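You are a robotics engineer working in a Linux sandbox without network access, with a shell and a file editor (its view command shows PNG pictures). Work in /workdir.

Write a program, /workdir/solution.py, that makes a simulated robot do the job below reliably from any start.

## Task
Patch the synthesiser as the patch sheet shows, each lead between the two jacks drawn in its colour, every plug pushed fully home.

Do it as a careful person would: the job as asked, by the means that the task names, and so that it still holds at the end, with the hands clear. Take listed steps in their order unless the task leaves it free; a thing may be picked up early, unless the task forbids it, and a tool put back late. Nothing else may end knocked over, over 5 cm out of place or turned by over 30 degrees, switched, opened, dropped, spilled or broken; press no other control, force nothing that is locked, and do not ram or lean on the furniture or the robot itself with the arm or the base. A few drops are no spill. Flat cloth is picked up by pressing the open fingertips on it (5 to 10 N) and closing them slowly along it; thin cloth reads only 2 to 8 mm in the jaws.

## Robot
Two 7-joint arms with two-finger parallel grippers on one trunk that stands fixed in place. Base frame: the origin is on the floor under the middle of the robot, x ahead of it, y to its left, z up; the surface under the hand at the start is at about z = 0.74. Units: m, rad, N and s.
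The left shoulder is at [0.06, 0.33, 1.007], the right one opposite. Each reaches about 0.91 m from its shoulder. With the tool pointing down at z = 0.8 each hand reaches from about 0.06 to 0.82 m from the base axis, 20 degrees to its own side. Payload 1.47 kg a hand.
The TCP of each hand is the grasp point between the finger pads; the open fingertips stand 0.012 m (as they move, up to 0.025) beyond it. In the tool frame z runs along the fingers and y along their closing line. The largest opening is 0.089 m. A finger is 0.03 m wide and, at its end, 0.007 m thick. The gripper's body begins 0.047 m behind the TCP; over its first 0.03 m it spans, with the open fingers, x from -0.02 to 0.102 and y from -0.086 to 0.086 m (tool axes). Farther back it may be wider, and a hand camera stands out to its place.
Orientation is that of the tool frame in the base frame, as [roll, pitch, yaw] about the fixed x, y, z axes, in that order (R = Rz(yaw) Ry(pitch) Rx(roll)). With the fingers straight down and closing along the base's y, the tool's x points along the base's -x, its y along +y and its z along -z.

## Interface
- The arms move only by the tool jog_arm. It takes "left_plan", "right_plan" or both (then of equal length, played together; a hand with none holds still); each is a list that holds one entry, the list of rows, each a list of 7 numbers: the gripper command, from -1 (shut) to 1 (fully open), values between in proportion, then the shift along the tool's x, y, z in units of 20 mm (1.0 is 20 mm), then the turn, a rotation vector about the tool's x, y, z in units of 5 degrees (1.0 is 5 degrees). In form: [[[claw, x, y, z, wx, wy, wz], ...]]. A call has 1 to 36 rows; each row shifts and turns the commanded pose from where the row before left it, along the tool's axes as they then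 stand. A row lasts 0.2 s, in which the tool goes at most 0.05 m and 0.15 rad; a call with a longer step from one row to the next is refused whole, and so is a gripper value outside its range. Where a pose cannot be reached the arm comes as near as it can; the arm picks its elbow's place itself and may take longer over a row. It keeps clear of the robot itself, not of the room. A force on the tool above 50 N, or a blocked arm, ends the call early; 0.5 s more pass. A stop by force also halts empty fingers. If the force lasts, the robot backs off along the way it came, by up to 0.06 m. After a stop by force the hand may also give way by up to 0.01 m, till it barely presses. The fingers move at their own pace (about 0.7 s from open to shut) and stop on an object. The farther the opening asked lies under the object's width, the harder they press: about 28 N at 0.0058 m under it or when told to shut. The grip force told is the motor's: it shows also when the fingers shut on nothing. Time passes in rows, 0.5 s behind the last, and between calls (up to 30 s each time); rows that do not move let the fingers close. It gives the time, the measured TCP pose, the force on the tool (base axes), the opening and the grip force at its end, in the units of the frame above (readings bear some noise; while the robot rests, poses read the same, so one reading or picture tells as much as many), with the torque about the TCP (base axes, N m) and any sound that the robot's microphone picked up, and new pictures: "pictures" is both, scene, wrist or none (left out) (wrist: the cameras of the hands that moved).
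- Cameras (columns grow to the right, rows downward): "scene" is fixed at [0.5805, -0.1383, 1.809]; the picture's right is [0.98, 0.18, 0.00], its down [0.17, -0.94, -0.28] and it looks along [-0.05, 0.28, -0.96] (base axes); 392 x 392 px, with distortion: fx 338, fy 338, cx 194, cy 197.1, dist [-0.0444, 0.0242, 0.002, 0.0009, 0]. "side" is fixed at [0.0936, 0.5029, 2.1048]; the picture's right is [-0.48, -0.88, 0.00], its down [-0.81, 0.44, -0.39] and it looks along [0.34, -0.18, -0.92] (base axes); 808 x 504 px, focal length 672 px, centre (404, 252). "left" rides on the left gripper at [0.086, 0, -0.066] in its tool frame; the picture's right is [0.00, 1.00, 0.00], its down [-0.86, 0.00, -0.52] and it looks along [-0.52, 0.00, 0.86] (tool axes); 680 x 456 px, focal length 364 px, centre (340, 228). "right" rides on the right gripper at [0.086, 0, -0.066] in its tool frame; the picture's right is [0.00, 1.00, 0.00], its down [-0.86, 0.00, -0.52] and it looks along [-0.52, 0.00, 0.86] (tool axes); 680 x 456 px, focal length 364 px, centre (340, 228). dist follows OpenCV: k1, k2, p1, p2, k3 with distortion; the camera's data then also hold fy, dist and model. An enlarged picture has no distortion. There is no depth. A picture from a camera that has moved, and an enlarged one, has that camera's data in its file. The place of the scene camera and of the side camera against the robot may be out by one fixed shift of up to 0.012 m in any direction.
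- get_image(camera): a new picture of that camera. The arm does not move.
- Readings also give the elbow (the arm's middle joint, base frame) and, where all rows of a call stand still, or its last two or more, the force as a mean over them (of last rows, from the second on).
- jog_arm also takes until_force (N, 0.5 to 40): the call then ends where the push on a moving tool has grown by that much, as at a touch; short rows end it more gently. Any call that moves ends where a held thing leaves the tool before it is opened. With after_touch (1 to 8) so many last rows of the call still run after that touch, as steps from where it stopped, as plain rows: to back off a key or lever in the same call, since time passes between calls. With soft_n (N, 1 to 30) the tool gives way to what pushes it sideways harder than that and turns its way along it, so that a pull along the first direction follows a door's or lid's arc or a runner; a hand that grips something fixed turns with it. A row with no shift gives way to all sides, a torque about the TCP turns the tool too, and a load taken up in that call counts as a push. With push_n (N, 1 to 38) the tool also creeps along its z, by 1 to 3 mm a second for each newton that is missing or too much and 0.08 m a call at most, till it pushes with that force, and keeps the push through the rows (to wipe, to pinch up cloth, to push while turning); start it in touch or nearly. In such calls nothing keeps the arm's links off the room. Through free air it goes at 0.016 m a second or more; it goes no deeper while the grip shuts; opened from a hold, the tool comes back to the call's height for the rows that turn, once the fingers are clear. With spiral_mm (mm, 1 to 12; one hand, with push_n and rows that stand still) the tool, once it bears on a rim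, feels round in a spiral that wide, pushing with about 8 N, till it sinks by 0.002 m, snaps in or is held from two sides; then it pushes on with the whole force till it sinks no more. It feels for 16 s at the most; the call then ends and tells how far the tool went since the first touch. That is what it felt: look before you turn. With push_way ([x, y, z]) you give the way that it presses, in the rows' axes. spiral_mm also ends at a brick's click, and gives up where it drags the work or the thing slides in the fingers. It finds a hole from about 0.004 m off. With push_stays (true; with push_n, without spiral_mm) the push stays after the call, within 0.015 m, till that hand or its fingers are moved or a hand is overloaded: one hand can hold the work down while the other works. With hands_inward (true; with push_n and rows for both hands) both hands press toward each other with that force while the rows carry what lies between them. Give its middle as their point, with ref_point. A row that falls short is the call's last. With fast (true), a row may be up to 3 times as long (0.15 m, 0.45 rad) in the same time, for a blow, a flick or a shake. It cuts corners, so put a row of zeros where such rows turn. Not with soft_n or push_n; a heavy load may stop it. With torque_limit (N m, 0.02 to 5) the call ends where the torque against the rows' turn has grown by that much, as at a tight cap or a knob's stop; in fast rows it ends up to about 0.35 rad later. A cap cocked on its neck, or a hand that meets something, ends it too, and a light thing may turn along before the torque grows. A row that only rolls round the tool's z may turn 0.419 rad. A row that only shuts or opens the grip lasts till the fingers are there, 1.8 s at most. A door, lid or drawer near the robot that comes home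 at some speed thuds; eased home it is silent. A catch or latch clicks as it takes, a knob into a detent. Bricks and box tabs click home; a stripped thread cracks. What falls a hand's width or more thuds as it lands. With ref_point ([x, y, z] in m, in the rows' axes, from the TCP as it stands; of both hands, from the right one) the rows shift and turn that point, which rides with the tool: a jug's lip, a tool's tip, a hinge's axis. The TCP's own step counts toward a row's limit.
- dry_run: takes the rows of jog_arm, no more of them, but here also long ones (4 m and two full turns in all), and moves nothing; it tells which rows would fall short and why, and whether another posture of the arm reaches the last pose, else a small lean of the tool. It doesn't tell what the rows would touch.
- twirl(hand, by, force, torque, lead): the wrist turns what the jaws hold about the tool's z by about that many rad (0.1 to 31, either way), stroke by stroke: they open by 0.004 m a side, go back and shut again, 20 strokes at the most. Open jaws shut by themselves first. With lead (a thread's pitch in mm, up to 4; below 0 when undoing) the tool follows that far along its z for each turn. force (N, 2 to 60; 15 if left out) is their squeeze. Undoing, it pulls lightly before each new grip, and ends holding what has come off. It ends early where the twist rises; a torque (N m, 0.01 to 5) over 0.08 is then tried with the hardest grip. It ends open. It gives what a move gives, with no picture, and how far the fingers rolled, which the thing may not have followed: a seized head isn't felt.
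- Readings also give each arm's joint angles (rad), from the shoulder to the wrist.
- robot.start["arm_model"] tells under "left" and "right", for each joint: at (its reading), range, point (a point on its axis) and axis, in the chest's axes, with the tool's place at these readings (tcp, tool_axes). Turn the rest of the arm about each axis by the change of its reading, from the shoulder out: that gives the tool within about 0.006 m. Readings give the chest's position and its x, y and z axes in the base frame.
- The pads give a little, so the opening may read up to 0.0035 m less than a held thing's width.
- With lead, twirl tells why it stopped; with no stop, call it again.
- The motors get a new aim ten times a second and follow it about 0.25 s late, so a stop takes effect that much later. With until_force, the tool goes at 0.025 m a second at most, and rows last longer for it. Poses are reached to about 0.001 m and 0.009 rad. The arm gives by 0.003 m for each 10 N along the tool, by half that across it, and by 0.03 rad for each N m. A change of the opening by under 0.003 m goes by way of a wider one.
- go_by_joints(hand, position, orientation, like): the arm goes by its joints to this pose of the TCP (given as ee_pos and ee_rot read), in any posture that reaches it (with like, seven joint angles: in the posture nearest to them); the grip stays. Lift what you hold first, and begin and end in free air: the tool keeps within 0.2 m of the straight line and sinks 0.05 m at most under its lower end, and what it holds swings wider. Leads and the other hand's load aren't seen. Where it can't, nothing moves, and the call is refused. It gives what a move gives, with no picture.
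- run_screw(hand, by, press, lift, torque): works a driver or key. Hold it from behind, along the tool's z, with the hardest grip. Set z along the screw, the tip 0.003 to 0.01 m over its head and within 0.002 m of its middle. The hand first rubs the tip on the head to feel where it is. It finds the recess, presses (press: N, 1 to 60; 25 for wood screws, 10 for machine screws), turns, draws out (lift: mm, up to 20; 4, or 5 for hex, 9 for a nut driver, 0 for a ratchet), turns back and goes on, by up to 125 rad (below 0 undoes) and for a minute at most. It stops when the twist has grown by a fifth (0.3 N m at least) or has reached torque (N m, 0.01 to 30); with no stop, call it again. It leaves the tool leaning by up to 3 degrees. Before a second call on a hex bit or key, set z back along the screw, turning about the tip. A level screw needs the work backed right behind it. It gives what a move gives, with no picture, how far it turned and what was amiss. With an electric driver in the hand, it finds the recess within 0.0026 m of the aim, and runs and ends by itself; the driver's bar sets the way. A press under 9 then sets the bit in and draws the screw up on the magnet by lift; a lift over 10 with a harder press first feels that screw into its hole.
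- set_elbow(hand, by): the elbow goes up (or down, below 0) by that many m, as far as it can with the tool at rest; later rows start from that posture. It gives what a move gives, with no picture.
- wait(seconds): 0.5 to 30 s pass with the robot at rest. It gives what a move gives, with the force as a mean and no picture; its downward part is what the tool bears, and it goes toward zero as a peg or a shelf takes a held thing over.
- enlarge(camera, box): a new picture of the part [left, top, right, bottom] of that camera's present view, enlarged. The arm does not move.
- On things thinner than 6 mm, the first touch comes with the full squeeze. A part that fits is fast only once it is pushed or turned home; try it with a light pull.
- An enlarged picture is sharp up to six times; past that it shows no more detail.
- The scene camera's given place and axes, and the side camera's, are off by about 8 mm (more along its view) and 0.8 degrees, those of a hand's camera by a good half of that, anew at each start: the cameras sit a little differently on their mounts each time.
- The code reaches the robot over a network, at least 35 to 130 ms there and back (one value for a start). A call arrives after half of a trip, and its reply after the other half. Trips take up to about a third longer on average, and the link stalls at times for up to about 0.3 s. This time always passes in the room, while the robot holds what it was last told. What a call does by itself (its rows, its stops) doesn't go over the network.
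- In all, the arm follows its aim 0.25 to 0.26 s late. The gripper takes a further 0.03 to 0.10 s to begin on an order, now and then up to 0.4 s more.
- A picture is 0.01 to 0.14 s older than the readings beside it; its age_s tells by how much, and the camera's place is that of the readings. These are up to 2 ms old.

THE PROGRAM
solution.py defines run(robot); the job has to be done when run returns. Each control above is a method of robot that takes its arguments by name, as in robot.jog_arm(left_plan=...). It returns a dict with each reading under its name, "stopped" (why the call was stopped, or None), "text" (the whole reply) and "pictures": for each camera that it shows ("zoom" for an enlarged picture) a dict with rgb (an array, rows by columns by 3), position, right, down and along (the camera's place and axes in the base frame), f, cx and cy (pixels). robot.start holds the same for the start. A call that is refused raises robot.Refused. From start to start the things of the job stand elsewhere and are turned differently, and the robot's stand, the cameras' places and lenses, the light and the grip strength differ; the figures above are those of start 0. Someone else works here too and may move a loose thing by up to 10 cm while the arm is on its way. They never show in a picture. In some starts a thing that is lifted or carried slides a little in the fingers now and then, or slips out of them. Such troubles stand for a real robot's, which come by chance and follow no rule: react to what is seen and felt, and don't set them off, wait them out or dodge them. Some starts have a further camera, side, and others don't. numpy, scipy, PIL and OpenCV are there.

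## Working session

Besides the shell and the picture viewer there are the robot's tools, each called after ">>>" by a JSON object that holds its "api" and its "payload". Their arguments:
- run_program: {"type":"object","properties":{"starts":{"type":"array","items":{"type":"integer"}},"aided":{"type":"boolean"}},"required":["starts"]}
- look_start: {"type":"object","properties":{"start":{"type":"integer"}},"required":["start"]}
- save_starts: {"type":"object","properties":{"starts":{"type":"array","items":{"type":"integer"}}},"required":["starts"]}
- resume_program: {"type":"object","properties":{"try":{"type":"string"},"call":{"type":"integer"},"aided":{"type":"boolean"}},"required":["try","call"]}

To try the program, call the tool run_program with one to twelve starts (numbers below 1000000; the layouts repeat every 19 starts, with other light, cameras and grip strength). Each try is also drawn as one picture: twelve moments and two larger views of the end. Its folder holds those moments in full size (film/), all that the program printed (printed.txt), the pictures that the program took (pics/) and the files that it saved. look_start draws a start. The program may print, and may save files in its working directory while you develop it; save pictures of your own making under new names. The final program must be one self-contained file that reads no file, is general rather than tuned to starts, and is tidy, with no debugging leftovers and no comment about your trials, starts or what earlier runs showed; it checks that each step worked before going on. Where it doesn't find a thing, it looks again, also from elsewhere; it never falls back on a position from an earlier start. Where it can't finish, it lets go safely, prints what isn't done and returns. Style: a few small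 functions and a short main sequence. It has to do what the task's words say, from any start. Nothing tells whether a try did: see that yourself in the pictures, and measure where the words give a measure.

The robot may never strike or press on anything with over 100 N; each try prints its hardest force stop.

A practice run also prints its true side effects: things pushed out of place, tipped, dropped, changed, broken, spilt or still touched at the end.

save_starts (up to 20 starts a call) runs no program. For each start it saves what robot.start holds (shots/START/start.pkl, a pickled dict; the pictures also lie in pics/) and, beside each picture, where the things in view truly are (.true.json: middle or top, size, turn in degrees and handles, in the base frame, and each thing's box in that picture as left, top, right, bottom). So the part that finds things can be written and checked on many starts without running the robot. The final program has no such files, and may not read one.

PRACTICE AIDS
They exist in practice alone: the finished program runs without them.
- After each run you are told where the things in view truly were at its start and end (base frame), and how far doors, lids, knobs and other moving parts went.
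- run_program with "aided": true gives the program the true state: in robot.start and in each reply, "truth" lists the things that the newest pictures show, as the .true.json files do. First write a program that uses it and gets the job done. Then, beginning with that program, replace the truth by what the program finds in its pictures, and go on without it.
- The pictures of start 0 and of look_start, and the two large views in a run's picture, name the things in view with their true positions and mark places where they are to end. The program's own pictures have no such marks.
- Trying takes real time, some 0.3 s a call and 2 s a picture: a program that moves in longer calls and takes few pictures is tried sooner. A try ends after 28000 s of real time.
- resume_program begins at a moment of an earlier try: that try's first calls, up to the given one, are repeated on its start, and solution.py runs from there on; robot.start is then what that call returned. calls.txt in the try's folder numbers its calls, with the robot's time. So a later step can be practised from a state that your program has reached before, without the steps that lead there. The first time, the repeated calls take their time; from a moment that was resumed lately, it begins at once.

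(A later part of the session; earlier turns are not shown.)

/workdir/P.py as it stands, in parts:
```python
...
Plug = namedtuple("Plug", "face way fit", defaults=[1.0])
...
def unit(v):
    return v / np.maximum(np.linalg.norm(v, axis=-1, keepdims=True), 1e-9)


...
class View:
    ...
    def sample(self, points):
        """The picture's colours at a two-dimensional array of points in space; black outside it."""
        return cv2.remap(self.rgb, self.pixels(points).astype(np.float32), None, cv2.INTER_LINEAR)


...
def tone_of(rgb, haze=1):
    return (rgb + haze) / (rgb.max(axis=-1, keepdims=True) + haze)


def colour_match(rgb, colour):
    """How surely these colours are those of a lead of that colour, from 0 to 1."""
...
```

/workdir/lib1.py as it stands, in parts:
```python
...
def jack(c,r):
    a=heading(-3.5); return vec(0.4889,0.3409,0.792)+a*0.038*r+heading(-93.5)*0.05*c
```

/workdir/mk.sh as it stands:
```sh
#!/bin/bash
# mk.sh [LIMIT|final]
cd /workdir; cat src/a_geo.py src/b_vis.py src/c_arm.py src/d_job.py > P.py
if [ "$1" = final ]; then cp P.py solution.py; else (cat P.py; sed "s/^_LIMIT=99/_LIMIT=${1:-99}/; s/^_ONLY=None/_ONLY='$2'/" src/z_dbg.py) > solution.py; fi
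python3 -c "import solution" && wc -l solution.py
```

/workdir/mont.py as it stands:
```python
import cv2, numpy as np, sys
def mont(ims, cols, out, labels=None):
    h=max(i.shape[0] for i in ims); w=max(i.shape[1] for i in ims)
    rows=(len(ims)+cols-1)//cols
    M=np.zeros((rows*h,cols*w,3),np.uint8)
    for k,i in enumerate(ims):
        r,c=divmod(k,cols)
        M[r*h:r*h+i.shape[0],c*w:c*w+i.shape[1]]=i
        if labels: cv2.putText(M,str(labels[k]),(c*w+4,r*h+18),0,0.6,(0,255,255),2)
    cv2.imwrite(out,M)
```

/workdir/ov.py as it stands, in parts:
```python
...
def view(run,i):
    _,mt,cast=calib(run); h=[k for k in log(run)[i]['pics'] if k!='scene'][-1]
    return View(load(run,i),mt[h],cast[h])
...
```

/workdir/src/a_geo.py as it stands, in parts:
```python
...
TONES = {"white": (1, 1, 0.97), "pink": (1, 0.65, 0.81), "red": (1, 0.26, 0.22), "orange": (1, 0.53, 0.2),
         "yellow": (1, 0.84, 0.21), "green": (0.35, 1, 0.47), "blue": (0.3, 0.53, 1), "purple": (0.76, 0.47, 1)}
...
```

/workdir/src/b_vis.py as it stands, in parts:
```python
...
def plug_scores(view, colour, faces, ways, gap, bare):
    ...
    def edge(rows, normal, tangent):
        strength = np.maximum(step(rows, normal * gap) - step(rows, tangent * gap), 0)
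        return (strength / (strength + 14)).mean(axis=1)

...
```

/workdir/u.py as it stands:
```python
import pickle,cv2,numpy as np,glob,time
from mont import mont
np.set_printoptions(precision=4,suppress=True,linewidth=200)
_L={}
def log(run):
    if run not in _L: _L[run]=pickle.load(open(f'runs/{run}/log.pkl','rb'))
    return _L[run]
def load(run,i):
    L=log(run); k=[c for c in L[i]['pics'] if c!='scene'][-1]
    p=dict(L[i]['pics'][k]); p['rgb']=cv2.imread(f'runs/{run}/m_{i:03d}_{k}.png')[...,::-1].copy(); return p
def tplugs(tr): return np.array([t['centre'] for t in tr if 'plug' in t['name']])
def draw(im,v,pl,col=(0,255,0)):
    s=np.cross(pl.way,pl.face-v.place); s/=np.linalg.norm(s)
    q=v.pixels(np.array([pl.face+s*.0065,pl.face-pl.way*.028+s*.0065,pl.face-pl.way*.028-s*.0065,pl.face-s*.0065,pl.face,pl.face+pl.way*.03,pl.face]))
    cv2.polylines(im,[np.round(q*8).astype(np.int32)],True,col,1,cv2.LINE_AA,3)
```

View /workdir/v/a.png

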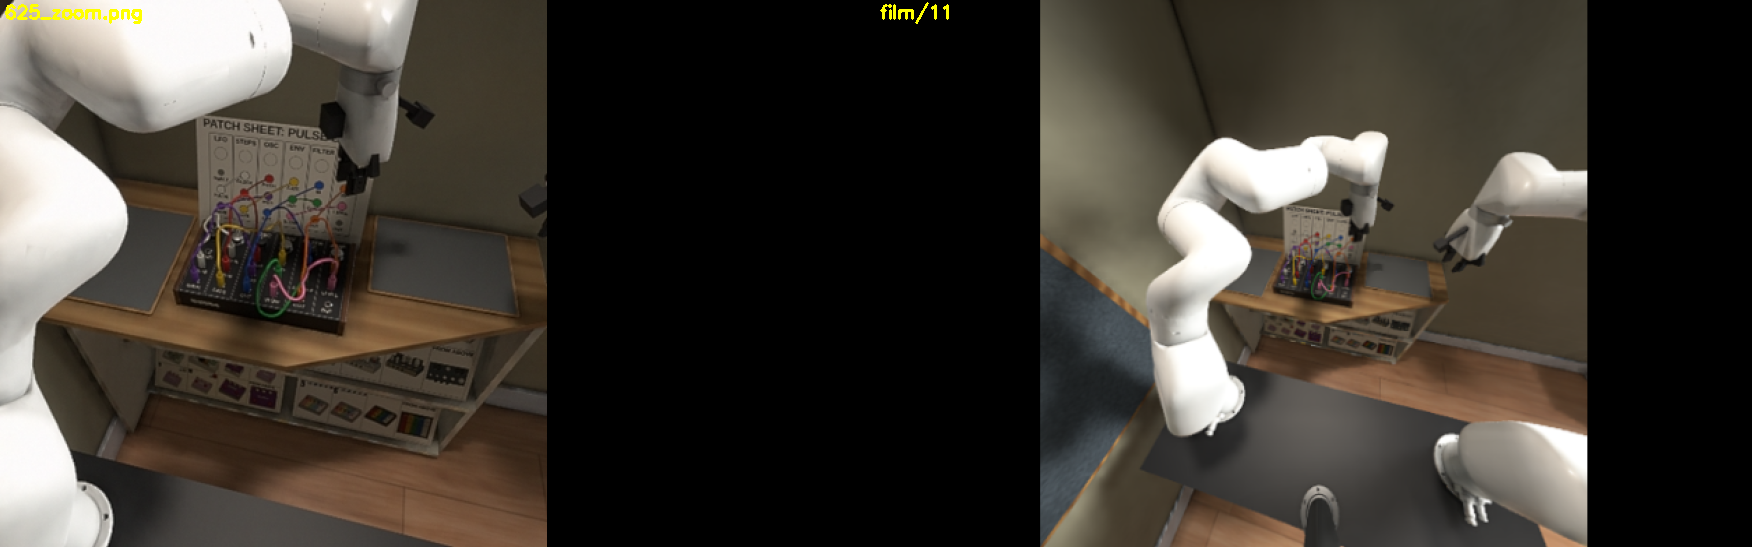

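```bash
cd /workdir && cat > ins.py <<'E'
import sys,re
from u import *
from P import *
run=sys.argv[1]; L=log(run); lo,hi=int(sys.argv[2]),int(sys.argv[3])
for i,r in enumerate(L):
    if r['name']=='note' and r['who']=='insert': jack,g=r['out'][0],r['out'][1]; 
    if not lo<=i<=hi: continue
    if r['name']=='note' and r['who']=='insert': print(i,'jack',jack.round(4),'grasp',(g[0]*1000).round(1),g[1].round(3),r['out'][2])
    if r['name']=='MISHAP': print(i,'MISHAP')
    if 'opts' in r and 'insert' in r['who'] and 'left_plan' in r['opts']:
        R=Rotation.from_euler('xyz',r['left_ee_rot']).as_matrix(); face=np.array(r['left_ee_pos'])+R@g[0]; w=R@g[1]
        print(' ',i,r['who'].split('insert')[-1],'face-jack',((face-jack)*1000).round(1),'tilt',np.degrees(w[:2]).round(1),'F',np.round(r['left_force']),'M',np.round(r['left_moment'],2),r.get('heard') or '','STOP' if r['stopped'] else '',r['opts'].get('until_force',''))
E
python3 ins.py 010_start0 262 292; python3 ins.py 010_start5 141 160;  python3 ins.py 010_start16 236 256
```

```text
262 jack [0.4867 0.2912 0.7909] grasp [-1.  -0.  34.4] [-0.004  0.     1.   ] [115]
  263 .move face-jack [ 0.9  0.2 45.3] tilt [ 0.1 -0.1] F [-1. -1.  0.] M [-0.02  0.01  0.03]   
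  266 .feel face-jack [ 1.6  0.1 29. ] tilt [ 0.1 -0.1] F [-2. -0.  1.] M [ 0.   -0.01  0.02]  STOP 4
  267  face-jack [ 0.5  0.  10.5] tilt [-0.4 -1. ] F [ 1. -1.  1.] M [-0.09  0.02  0.02]  STOP 
  268 .feel face-jack [ 0.3 -0.3  7.7] tilt [-0.3 -0.8] F [ 2. -2. -5.] M [-0.13 -0.13 -0.01]  STOP 15
  269 .feel face-jack [ 0.4 -0.   3.3] tilt [-0.3 -0.3] F [-3. -1.  1.] M [-0.11  0.06  0.04]  STOP 22
  270 .move face-jack [  0.2   0.5 140.2] tilt [0.2 0.7] F [-0. -1. -0.] M [-0.01 -0.02  0.03]   
271 MISHAP
273 jack [0.4867 0.2912 0.7909] grasp [-1.  -0.  34.4] [-0.004  0.     1.   ] [115]
  274 .move face-jack [-2.4 -2.1 45.1] tilt [ 0.  -0.3] F [-0.  1. -1.] M [-0.02 -0.01 -0.02]   
  277 .feel face-jack [ 0.5 -0.1 22.2] tilt [-0.3  0.2] F [-2. -0.  1.] M [-0.07  0.15  0.04]   4
  278 .feel face-jack [ 0.4 -0.6  7.5] tilt [-0.4  0.3] F [-2. -1. -4.] M [-0.02  0.11  0.02]  STOP 15
  279 .feel face-jack [ 0.9 -0.5  3.2] tilt [ 0.1 -0.4] F [-4.  0.  0.] M [-0.01  0.12  0.04]  STOP 22
  280 .move face-jack [ -0.6   0.  140.7] tilt [0.4 0.5] F [-0. -0.  0.] M [-0.03  0.03  0.  ]   
281 MISHAP
283 jack [0.4867 0.2912 0.7909] grasp [-1.  -0.  34.4] [-0.004  0.     1.   ] [115]
  284 .move face-jack [-1.6  0.6 44.2] tilt [-0.2 -0.3] F [ 0. -1.  0.] M [-0.04  0.02 -0.02]   
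  287 .feel face-jack [ 2.1 -0.3 28.4] tilt [-0.1  0.1] F [-1. -1.  1.] M [-0.08  0.01 -0.01]  STOP 4
  288  face-jack [ 0.7 -1.  10.5] tilt [-0.3  0.5] F [-0.  0. -1.] M [-0.01 -0.04  0.  ]  STOP 
  289 .feel face-jack [ 0.5 -0.7  8. ] tilt [-0.3  0.2] F [ 0.  1. -3.] M [ 0.   -0.06  0.01]  STOP 15
  290 .feel face-jack [ 0.9 -0.6  3.2] tilt [-0.2  0.2] F [-3.  0.  2.] M [0.   0.04 0.04]  STOP 22
  291 .move face-jack [  0.5   0.3 139.6] tilt [ 0.5 -0.2] F [0. 1. 0.] M [0.01 0.   0.01]   
292 MISHAP
142 jack [0.5682 0.1762 0.7907] grasp [ 0.2 -0.  36.2] [-0.001  0.     1.   ] [-60]
  143 .move face-jack [-1.3  0.6 44.5] tilt [-0.3  0. ] F [0. 0. 1.] M [-0.01  0.    0.01]   
  146 .feel face-jack [ 0.2  0.6 22.8] tilt [-0.2  0.1] F [1. 1. 0.] M [ 0.02 -0.06  0.  ]   4
  147 .feel face-jack [ 0.4 -0.2  6.9] tilt [-0.3  0. ] F [ 2.  0. -4.] M [ 0.01 -0.09  0.04]  STOP 15
  148 .feel face-jack [ 0.7 -0.2 -0.4] tilt [ 0.1 -0.2] F [-7.  4. 18.] M [0.12 0.3  0.  ] snap  22
  149 .move face-jack [ -1.5   0.8 129.3] tilt [ 0.1 -0.1] F [-1. -0. -2.] M [0.03 0.01 0.03] pop  
150 MISHAP
152 jack [0.5682 0.1762 0.7907] grasp [ 0.2 -0.  36.2] [-0.001  0.     1.   ] [-60]
  153 .move face-jack [-0.3 -1.5 45.3] tilt [-0.1 -0. ] F [-1.  0.  0.] M [-0.02  0.   -0.02]   
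  156 .feel face-jack [-0.1  0.2 21.8] tilt [-0.1 -0. ] F [-1.  0.  0.] M [0.03 0.01 0.02]   4
  157 .feel face-jack [ 0.4 -0.  -0.5] tilt [ 0.4 -0. ] F [-1.  0.  0.] M [-0.05 -0.01  0.04] snap STOP 15
  158 .grip face-jack [ 0.4  0.1 -0.3] tilt [0.3 0.1] F [ 0.  0. -0.] M [-0.03  0.02  0.02]   
  159 .move face-jack [  1.3   1.2 200.5] tilt [ 0.4 -0. ] F [-1.  0.  0.] M [ 0.01 -0.01  0.02]   
236 jack [0.6222 0.1238 0.7898] grasp [-0.8 -0.  33.4] [-0.005  0.     1.   ] [-60]
  237 .move face-jack [ 0.5  0.1 43.5] tilt [0.1 0. ] F [-0. -0.  1.] M [ 0.01  0.03 -0.01]   
  240 .feel face-jack [-0.4  0.2 22.9] tilt [-0.1  0.3] F [-1.  3.  2.] M [0.16 0.05 0.02]   4
  241 .feel face-jack [-0.3 -0.2 10.4] tilt [-0.2 -0.1] F [ 0.  1. -1.] M [ 0.03 -0.07  0.01]  STOP 15
  242 .feel face-jack [-0.2 -0.4  8. ] tilt [ 0.1 -0.2] F [-2.  1. -2.] M [-0.02 -0.03  0.  ]  STOP 22
  243 .move face-jack [  0.    0.6 142.3] tilt [-0.1 -0.2] F [-1. -0. -0.] M [0.03 0.   0.01]   
244 MISHAP
246 jack [0.6222 0.1238 0.7898] grasp [-0.8 -0.  33.4] [-0.005  0.     1.   ] [-60]
  247 .move face-jack [-1.5 -0.5 43.7] tilt [-0.1 -0.2] F [-0.  1. -0.] M [ 0.03 -0.02  0.02]   
  250 .feel face-jack [ 0.4 -0.6 23.9] tilt [-0.3 -0.3] F [-2. -1.  1.] M [-0.07  0.04  0.  ]   4
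  251 .feel face-jack [-0.  -0.5 10.8] tilt [-0.1 -0. ] F [-2. -0. -0.] M [-0.1  -0.01 -0.01]  STOP 15
  252 .feel face-jack [-0.2  0.1  7.6] tilt [-0.3 -0. ] F [-4.  0. -2.] M [-0.16  0.08  0.01]  STOP 22
  253 .move face-jack [  0.5  -0.5 141.9] tilt [0.3 0.2] F [ 0. -1. -0.] M [0.02 0.   0.  ]   
254 MISHAP
256 jack [0.6222 0.1238 0.7898] grasp [-0.8 -0.  33.4] [-0.005  0.     1.   ] [-60]
```

```bash
cd /workdir && python3 lg.py 010_start5 410 432 | cut -c1-170; python3 ins.py 010_start5 594 622; python3 - <<'E'
import os; os.chdir('/workdir')
from u import *
L=log('010_start5'); idx=[i for i,r in enumerate(L) if r['name']=='get_image' and 'insert' in r['who']]; print(idx)
pick=[i for n,i in enumerate(idx) if n==0 or i-idx[n-1]>12]
ims=[cv2.resize(load('010_start5',i)['rgb'][:400,100:580,::-1],None,fx=.7,fy=.7,interpolation=cv2.INTER_AREA) for i in pick]
mont(ims,4,'v/a.png',[str(i) for i in pick])
E
```

```text
410 take.move t=572 r11 L(0.589,-0.112,1.171) w39.5
411 take.grip t=573 r4 L(0.589,-0.112,1.171) w13.1
412 take.grip t=574 r3 R(0.640,-0.133,1.152) w34.9
413 take.move t=575 r2 R(0.640,-0.188,1.152) w34.9
414 catch.move t=577 r4 L(0.586,-0.118,1.236) w12.8 R(0.548,-0.210,0.930) w70.0
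416 catch PLUG green fit 0.56 (0.549,-0.093,0.971) way (0.09,0.18,-0.98)
417 catch.move t=579 r4 R(0.549,-0.141,0.949) w70.0
419 catch PLUG green fit 0.49 (0.545,-0.095,0.971) way (0.06,0.19,-0.98)
420 catch.move t=582 r3 R(0.546,-0.100,0.948) w70.0
421 catch.grip t=583 r2 R(0.546,-0.100,0.948) w11.9
422 catch.grip t=584 r1 R(0.546,-0.100,0.948) w70.1
423 catch MISHAP ("therighthandmissedthegreenlead'slooseplug",)
424 catch.move t=586 r2 L(0.587,-0.119,1.236) w12.8 R(0.546,-0.209,0.929) w70.1
426 catch PLUG green fit 0.56 (0.546,-0.108,0.958) way (0.07,0.07,-1.00)
427 catch.move t=588 r3 R(0.545,-0.158,0.936) w70.1
429 catch PLUG green fit 0.53 (0.545,-0.107,0.959) way (0.06,0.09,-0.99)
430 catch.move t=590 r3 R(0.548,-0.112,0.937) w70.1
431 catch.grip t=592 r2 R(0.548,-0.113,0.937) w6.1
594 jack [0.5682 0.0262 0.7907] grasp [-0.7 -0.  34.7] [-0.003 -0.     1.   ] [-60]
  595 .move face-jack [-1.2  0.8 44.4] tilt [0.1 0. ] F [0. 0. 1.] M [0.01 0.   0.04]   
  598 .feel face-jack [ 0.7  0.1 21.6] tilt [-0.1  0.3] F [-1.  2. -0.] M [ 0.13  0.07 -0.01]   4
  599 .feel face-jack [ 0.8 -0.9 11.7] tilt [ 0.1 -0.1] F [-1.  2. -0.] M [ 0.03 -0.02 -0.03]  STOP 15
  600 .feel face-jack [ 1.3 -0.7  9.8] tilt [ 0.1 -0.1] F [-2.  2.  0.] M [-0.03  0.04 -0.03]  STOP 22
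  601 .move face-jack [ -0.5  -0.6 140. ] tilt [-0.3 -0.2] F [ 0. -0. -0.] M [ 0.05  0.03 -0.01]   
602 MISHAP
604 jack [0.5682 0.0262 0.7907] grasp [-0.7 -0.  34.7] [-0.003 -0.     1.   ] [-60]
  605 .move face-jack [ 0.9  1.9 44.6] tilt [0.1 0.4] F [-0.  0. -1.] M [ 0.02  0.02 -0.01]   
  608 .feel face-jack [ 0.7 -0.7 22.4] tilt [ 0.2 -0. ] F [0. 0. 1.] M [ 0.01 -0.01  0.02]   4
  609 .feel face-jack [0.2 0.1 5.3] tilt [ 0.1 -0.1] F [ 2. -1. -6.] M [-0.1  -0.07 -0.04]  STOP 15
  610 .feel face-jack [ 0.9 -0.1 -0.2] tilt [-0.2 -0.1] F [-6.  5. 12.] M [ 0.16  0.27 -0.03] snap  22
  611 .move face-jack [ -1.1  -0.8 130.2] tilt [-0.1  0.1] F [0. 1. 0.] M [-0.01 -0.02  0.03] pop  
612 MISHAP
614 jack [0.5682 0.0262 0.7907] grasp [-0.7 -0.  34.7] [-0.003 -0.     1.   ] [-60]
  615 .move face-jack [-0.3 -0.  44.4] tilt [0.1 0.1] F [ 0.  0. -1.] M [ 0.01 -0.01 -0.01]   
  618 .feel face-jack [-0.4 -0.1 22.6] tilt [-0.1 -0.3] F [-1.  1. -1.] M [ 0.03  0.1  -0.01]   4
  619 .feel face-jack [ 0.2 -1.  10.1] tilt [-0.1 -0.3] F [-1.  1.  1.] M [ 0.    0.03 -0.01]  STOP 15
  620 .feel face-jack [-0.1 -0.4 -0.3] tilt [0.2 0. ] F [-2.  1.  1.] M [ 0.03 -0.01 -0.02] snap STOP 22
  621 .grip face-jack [ 0.4  0.3 -0.4] tilt [0.2 0. ] F [ 1. -1.  1.] M [0.01 0.01 0.02]   
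  622 .move face-jack [  0.1  -0.8 199.3] tilt [0.2 0. ] F [-0.  0.  0.] M [-0.02  0.01  0.02]   
[65, 82, 126, 144, 154, 205, 223, 233, 285, 303, 313, 365, 382, 435, 445, 464, 508, 526, 578, 596, 606, 616]
```

View /workdir/v/a.png

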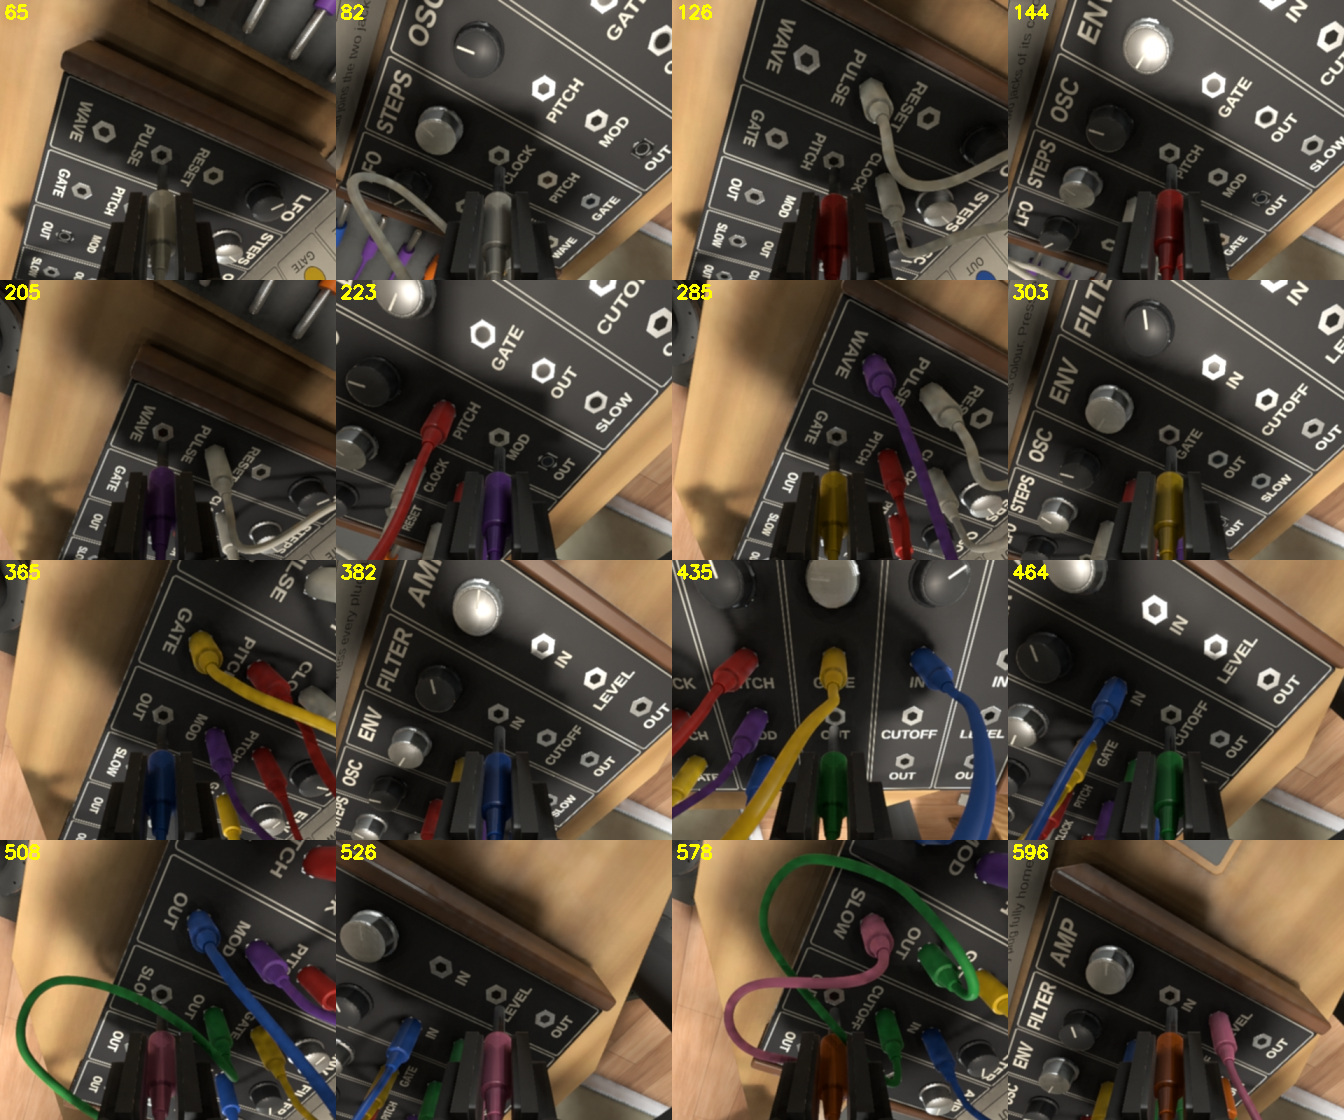

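```bash
cd /workdir && cat > tones.py <<'E'
from ov import *
import collections,glob
D=collections.defaultdict(list)
for d in sum((glob.glob(f'runs/{a}_*') for a in sys.argv[1:]),[]):
    run=d[5:]; L=log(run)
    for r in L:
        if r['name']=='find_plug' and r['out'][2]>.4 and not(r['args'][1]=='white' and r['out'][2]<.55):
            p=Plug(*r['out']); v=view(run,r['args'][0][-1][1]); side=unit(np.cross(p.way,p.face-v.place)); near=np.cross(p.way,side)
            rgb=v.sample(np.array([[p.face-p.way*a+side*o+near*.005 for a in(.004,.014,.024) for o in(-.003,.003)]]))[0]
            w=r['who'].split('.')[-1]; w={'lying_plug':'pick'}.get(w,w)
            D[r['args'][1],w].append(np.r_[tone_of(rgb).mean(0),rgb.max(1).mean(),colour_match(rgb,r['args'][1]).mean(),p.fit])
for k in sorted(D):
    a=np.array(D[k]); print('%-7s %-13s n%3d'%(*k,len(a)),'tone',a[:,:3].mean(0).round(2),'sd',a[:,:3].std(0).round(2),'light %d-%d'%(a[:,3].min(),a[:,3].max()),'match %.2f min %.2f'%(a[:,4].mean(),a[:,4].min()),'fit %.2f min %.2f'%(a[:,5].mean(),a[:,5].min()))
E
python3 tones.py 010 009 007
```

```text
blue    catch         n  4 tone [0.23 0.5  1.  ] sd [0.01 0.03 0.  ] light 114-217 match 1.00 min 1.00 fit 0.66 min 0.56
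blue    pass_to_right n  2 tone [0.21 0.47 1.  ] sd [0.01 0.   0.  ] light 76-93 match 1.00 min 1.00 fit 0.45 min 0.43
blue    pick          n  8 tone [0.25 0.5  1.  ] sd [0.02 0.01 0.  ] light 100-161 match 1.00 min 1.00 fit 0.56 min 0.47
blue    take          n  4 tone [0.25 0.5  1.  ] sd [0.02 0.02 0.  ] light 143-193 match 1.00 min 1.00 fit 0.70 min 0.64
green   catch         n  4 tone [0.33 1.   0.49] sd [0.02 0.   0.02] light 73-93 match 1.00 min 1.00 fit 0.54 min 0.49
green   pick          n  4 tone [0.38 1.   0.48] sd [0.02 0.   0.02] light 49-100 match 0.97 min 0.88 fit 0.48 min 0.41
green   take          n  2 tone [0.36 1.   0.51] sd [0.04 0.   0.02] light 132-146 match 0.97 min 0.95 fit 0.64 min 0.63
orange  catch         n  2 tone [1.   0.51 0.13] sd [0. 0. 0.] light 138-143 match 1.00 min 1.00 fit 0.62 min 0.60
orange  pass_to_right n  1 tone [1.   0.49 0.11] sd [0. 0. 0.] light 88-88 match 1.00 min 1.00 fit 0.45 min 0.45
orange  pick          n  4 tone [1.   0.49 0.13] sd [0.   0.01 0.01] light 129-201 match 1.00 min 1.00 fit 0.62 min 0.59
orange  take          n  2 tone [1.   0.53 0.17] sd [0.   0.   0.01] light 198-208 match 1.00 min 1.00 fit 0.70 min 0.65
pink    catch         n  2 tone [1.   0.59 0.8 ] sd [0.   0.01 0.01] light 136-140 match 1.00 min 1.00 fit 0.63 min 0.58
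pink    pick          n  4 tone [1.   0.6  0.76] sd [0.   0.03 0.03] light 86-185 match 1.00 min 0.99 fit 0.69 min 0.63
pink    take          n  2 tone [1.   0.6  0.79] sd [0.   0.   0.01] light 203-213 match 1.00 min 1.00 fit 0.72 min 0.70
purple  catch         n 10 tone [0.68 0.43 1.  ] sd [0.02 0.01 0.  ] light 103-209 match 1.00 min 1.00 fit 0.66 min 0.54
purple  pass_to_right n  5 tone [0.7  0.41 1.  ] sd [0.01 0.01 0.  ] light 62-94 match 1.00 min 1.00 fit 0.49 min 0.40
purple  pick          n 20 tone [0.72 0.43 1.  ] sd [0.01 0.   0.  ] light 94-173 match 1.00 min 1.00 fit 0.54 min 0.47
purple  take          n  9 tone [0.71 0.43 1.  ] sd [0.02 0.01 0.  ] light 106-213 match 1.00 min 1.00 fit 0.66 min 0.58
red     catch         n  8 tone [1.   0.29 0.26] sd [0.   0.01 0.02] light 108-215 match 1.00 min 0.97 fit 0.69 min 0.56
red     pick          n 16 tone [1.   0.29 0.25] sd [0.   0.02 0.02] light 64-183 match 0.99 min 0.94 fit 0.55 min 0.42
red     take          n  7 tone [1.   0.28 0.25] sd [0.   0.02 0.02] light 144-224 match 0.97 min 0.83 fit 0.68 min 0.60
white   catch         n 16 tone [0.97 1.   0.99] sd [0.02 0.   0.01] light 130-255 match 1.00 min 1.00 fit 0.78 min 0.63
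white   pick          n 29 tone [0.99 0.99 0.95] sd [0.   0.01 0.02] light 114-255 match 0.97 min 0.78 fit 0.70 min 0.55
white   take          n 14 tone [0.99 0.99 0.95] sd [0.01 0.01 0.02] light 171-231 match 1.00 min 0.98 fit 0.73 min 0.63
yellow  catch         n  4 tone [1.   0.9  0.23] sd [0.   0.05 0.1 ] light 127-245 match 0.97 min 0.93 fit 0.64 min 0.62
yellow  pass_to_right n  2 tone [1.   0.82 0.12] sd [0.   0.01 0.02] light 96-122 match 1.00 min 1.00 fit 0.50 min 0.48
yellow  pick          n  8 tone [1.   0.82 0.14] sd [0.   0.01 0.02] light 132-203 match 1.00 min 1.00 fit 0.64 min 0.55
yellow  take          n  3 tone [1.   0.85 0.18] sd [0.   0.   0.02] light 186-223 match 1.00 min 1.00 fit 0.77 min 0.76
```

```bash
cd /workdir && python3 - <<'E'
s=open('src/a_geo.py').read()
a=s.index('TONES = '); b=s.index('Plug = ')
s=s[:a]+'''TONES = {"white": (1, 1, 0.97), "pink": (1, 0.62, 0.79), "red": (1, 0.27, 0.23), "orange": (1, 0.51, 0.16),
         "yellow": (1, 0.85, 0.18), "green": (0.36, 1, 0.48), "blue": (0.26, 0.51, 1), "purple": (0.72, 0.44, 1)}

'''+s[b:]
open('src/a_geo.py','w').write(s)
s=open('src/b_vis.py').read()
s=s.replace("(strength / (strength + 14))","(strength / (strength + 4 + 16 * min(TONES[colour])))")
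open('src/b_vis.py','w').write(s)
E
./mk.sh 9; OMP_NUM_THREADS=1 OPENBLAS_NUM_THREADS=1 python3 t13.py 0.03
```

```text
803 solution.py
0 r 21.3s pi 0.77; pi 0.74; wh 0.73 (-5,-2) rev0.44; wh 0.71 (1,-0) rev0.43; gr 0.64; gr 0.64; re 0.68 (-0,1); re 0.66 (3,-4); or 0.17 (-8,6)
0 l 21.5s ye 0.79; ye 0.79 (8,-1); or 0.75; or 0.72; pu 0.59 (-1,0); pu 0.57 (-0,0); bl 0.71; bl 0.70 (4,0); wh 0.26 !-90; re 0.00 !-84
1 r 22.5s pi 0.72; pi 0.70; wh 0.79 (-7,-1) rev0.44; wh 0.77 (-6,-4) rev0.43; gr 0.71; gr 0.69; re 0.78 (-6,5); re 0.79 (-5,3); or 0.21 !89
1 l 22.0s ye 0.84 (3,-0); ye 0.83 (2,-0); or 0.80; or 0.79; pu 0.63 (0,-1); pu 0.60 (0,-2); bl 0.77 (-2,-2); bl 0.76 (-6,-4); wh 0.35 !85; re 0.00 !170
3 r 21.6s pi 0.82; pi 0.82; wh 0.82 (-4,-3) rev0.55; wh 0.82 (-5,-1) rev0.55; gr 0.78; gr 0.75; re 0.76 (-2,2); re 0.76 (-1,3); or 0.29
3 l 21.1s ye 0.82 (6,-2); ye 0.81 (-2,0); or 0.83; or 0.81; pu 0.68 (-1,-1); pu 0.65 (-3,-1); bl 0.74 (-3,0); bl 0.72 (-7,-1); wh 0.36 !88; re 0.00 !43
8 r 20.5s pi 0.80; pi 0.81; wh 0.77 (-4,-1) rev0.50; wh 0.76 (-3,-0) rev0.46; gr 0.70; gr 0.72; re 0.80 (-3,2); re 0.79 (-2,1); or 0.07 (8,-9)
8 l 20.8s ye 0.85 (2,1); ye 0.83 (-2,1); or 0.82; or 0.79; pu 0.60 (1,-1); pu 0.59 (-0,-0); bl 0.75 (6,-2); bl 0.71 (4,-1); wh 0.36 !-94; re 0.00 !-84
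11 r 20.3s pi 0.80; pi 0.81; wh 0.74 (-5,-0) rev0.48; wh 0.76 (-6,-2) rev0.48; gr 0.67; gr 0.65; re 0.75 (-5,6); re 0.73 (-2,2); or 0.10 !-85
11 l 21.4s ye 0.82 (1,-1); ye 0.81 (0,-1); or 0.76; or 0.77; pu 0.56 (-1,-1); pu 0.54 (-1,0); bl 0.69 (-3,1); bl 0.66 (-1,1); wh 0.38 !88; re 0.00 !179
15 r 21.6s pi 0.79; pi 0.79; wh 0.78 (-5,-3) rev0.45; wh 0.78 (-4,-2) rev0.48; gr 0.69; gr 0.67; re 0.77 (-1,1); re 0.73 (-6,6); or 0.09 !-172
15 l 19.6s ye 0.80; ye 0.82 (6,-1); or 0.79; or 0.78; pu 0.58 (-0,0); pu 0.56 (-0,-1); bl 0.65 (-1,-1); bl 0.63 (-5,-1); wh 0.32; re 0.00 !-73
16 r 21.1s pi 0.80; pi 0.80; wh 0.77 (-5,-3) rev0.45; wh 0.76 (-6,-1) rev0.45; gr 0.69; gr 0.67; re 0.74 (-6,4); re 0.72 (-4,4); or 0.11 (-1,-2)
16 l 21.5s ye 0.85 (2,1); ye 0.86 (2,0); or 0.81; or 0.79; pu 0.64 (-1,0); pu 0.63 (0,-0); bl 0.75 (-3,0); bl 0.74 (-2,1); wh 0.37 !95; re 0.00 !-84
```

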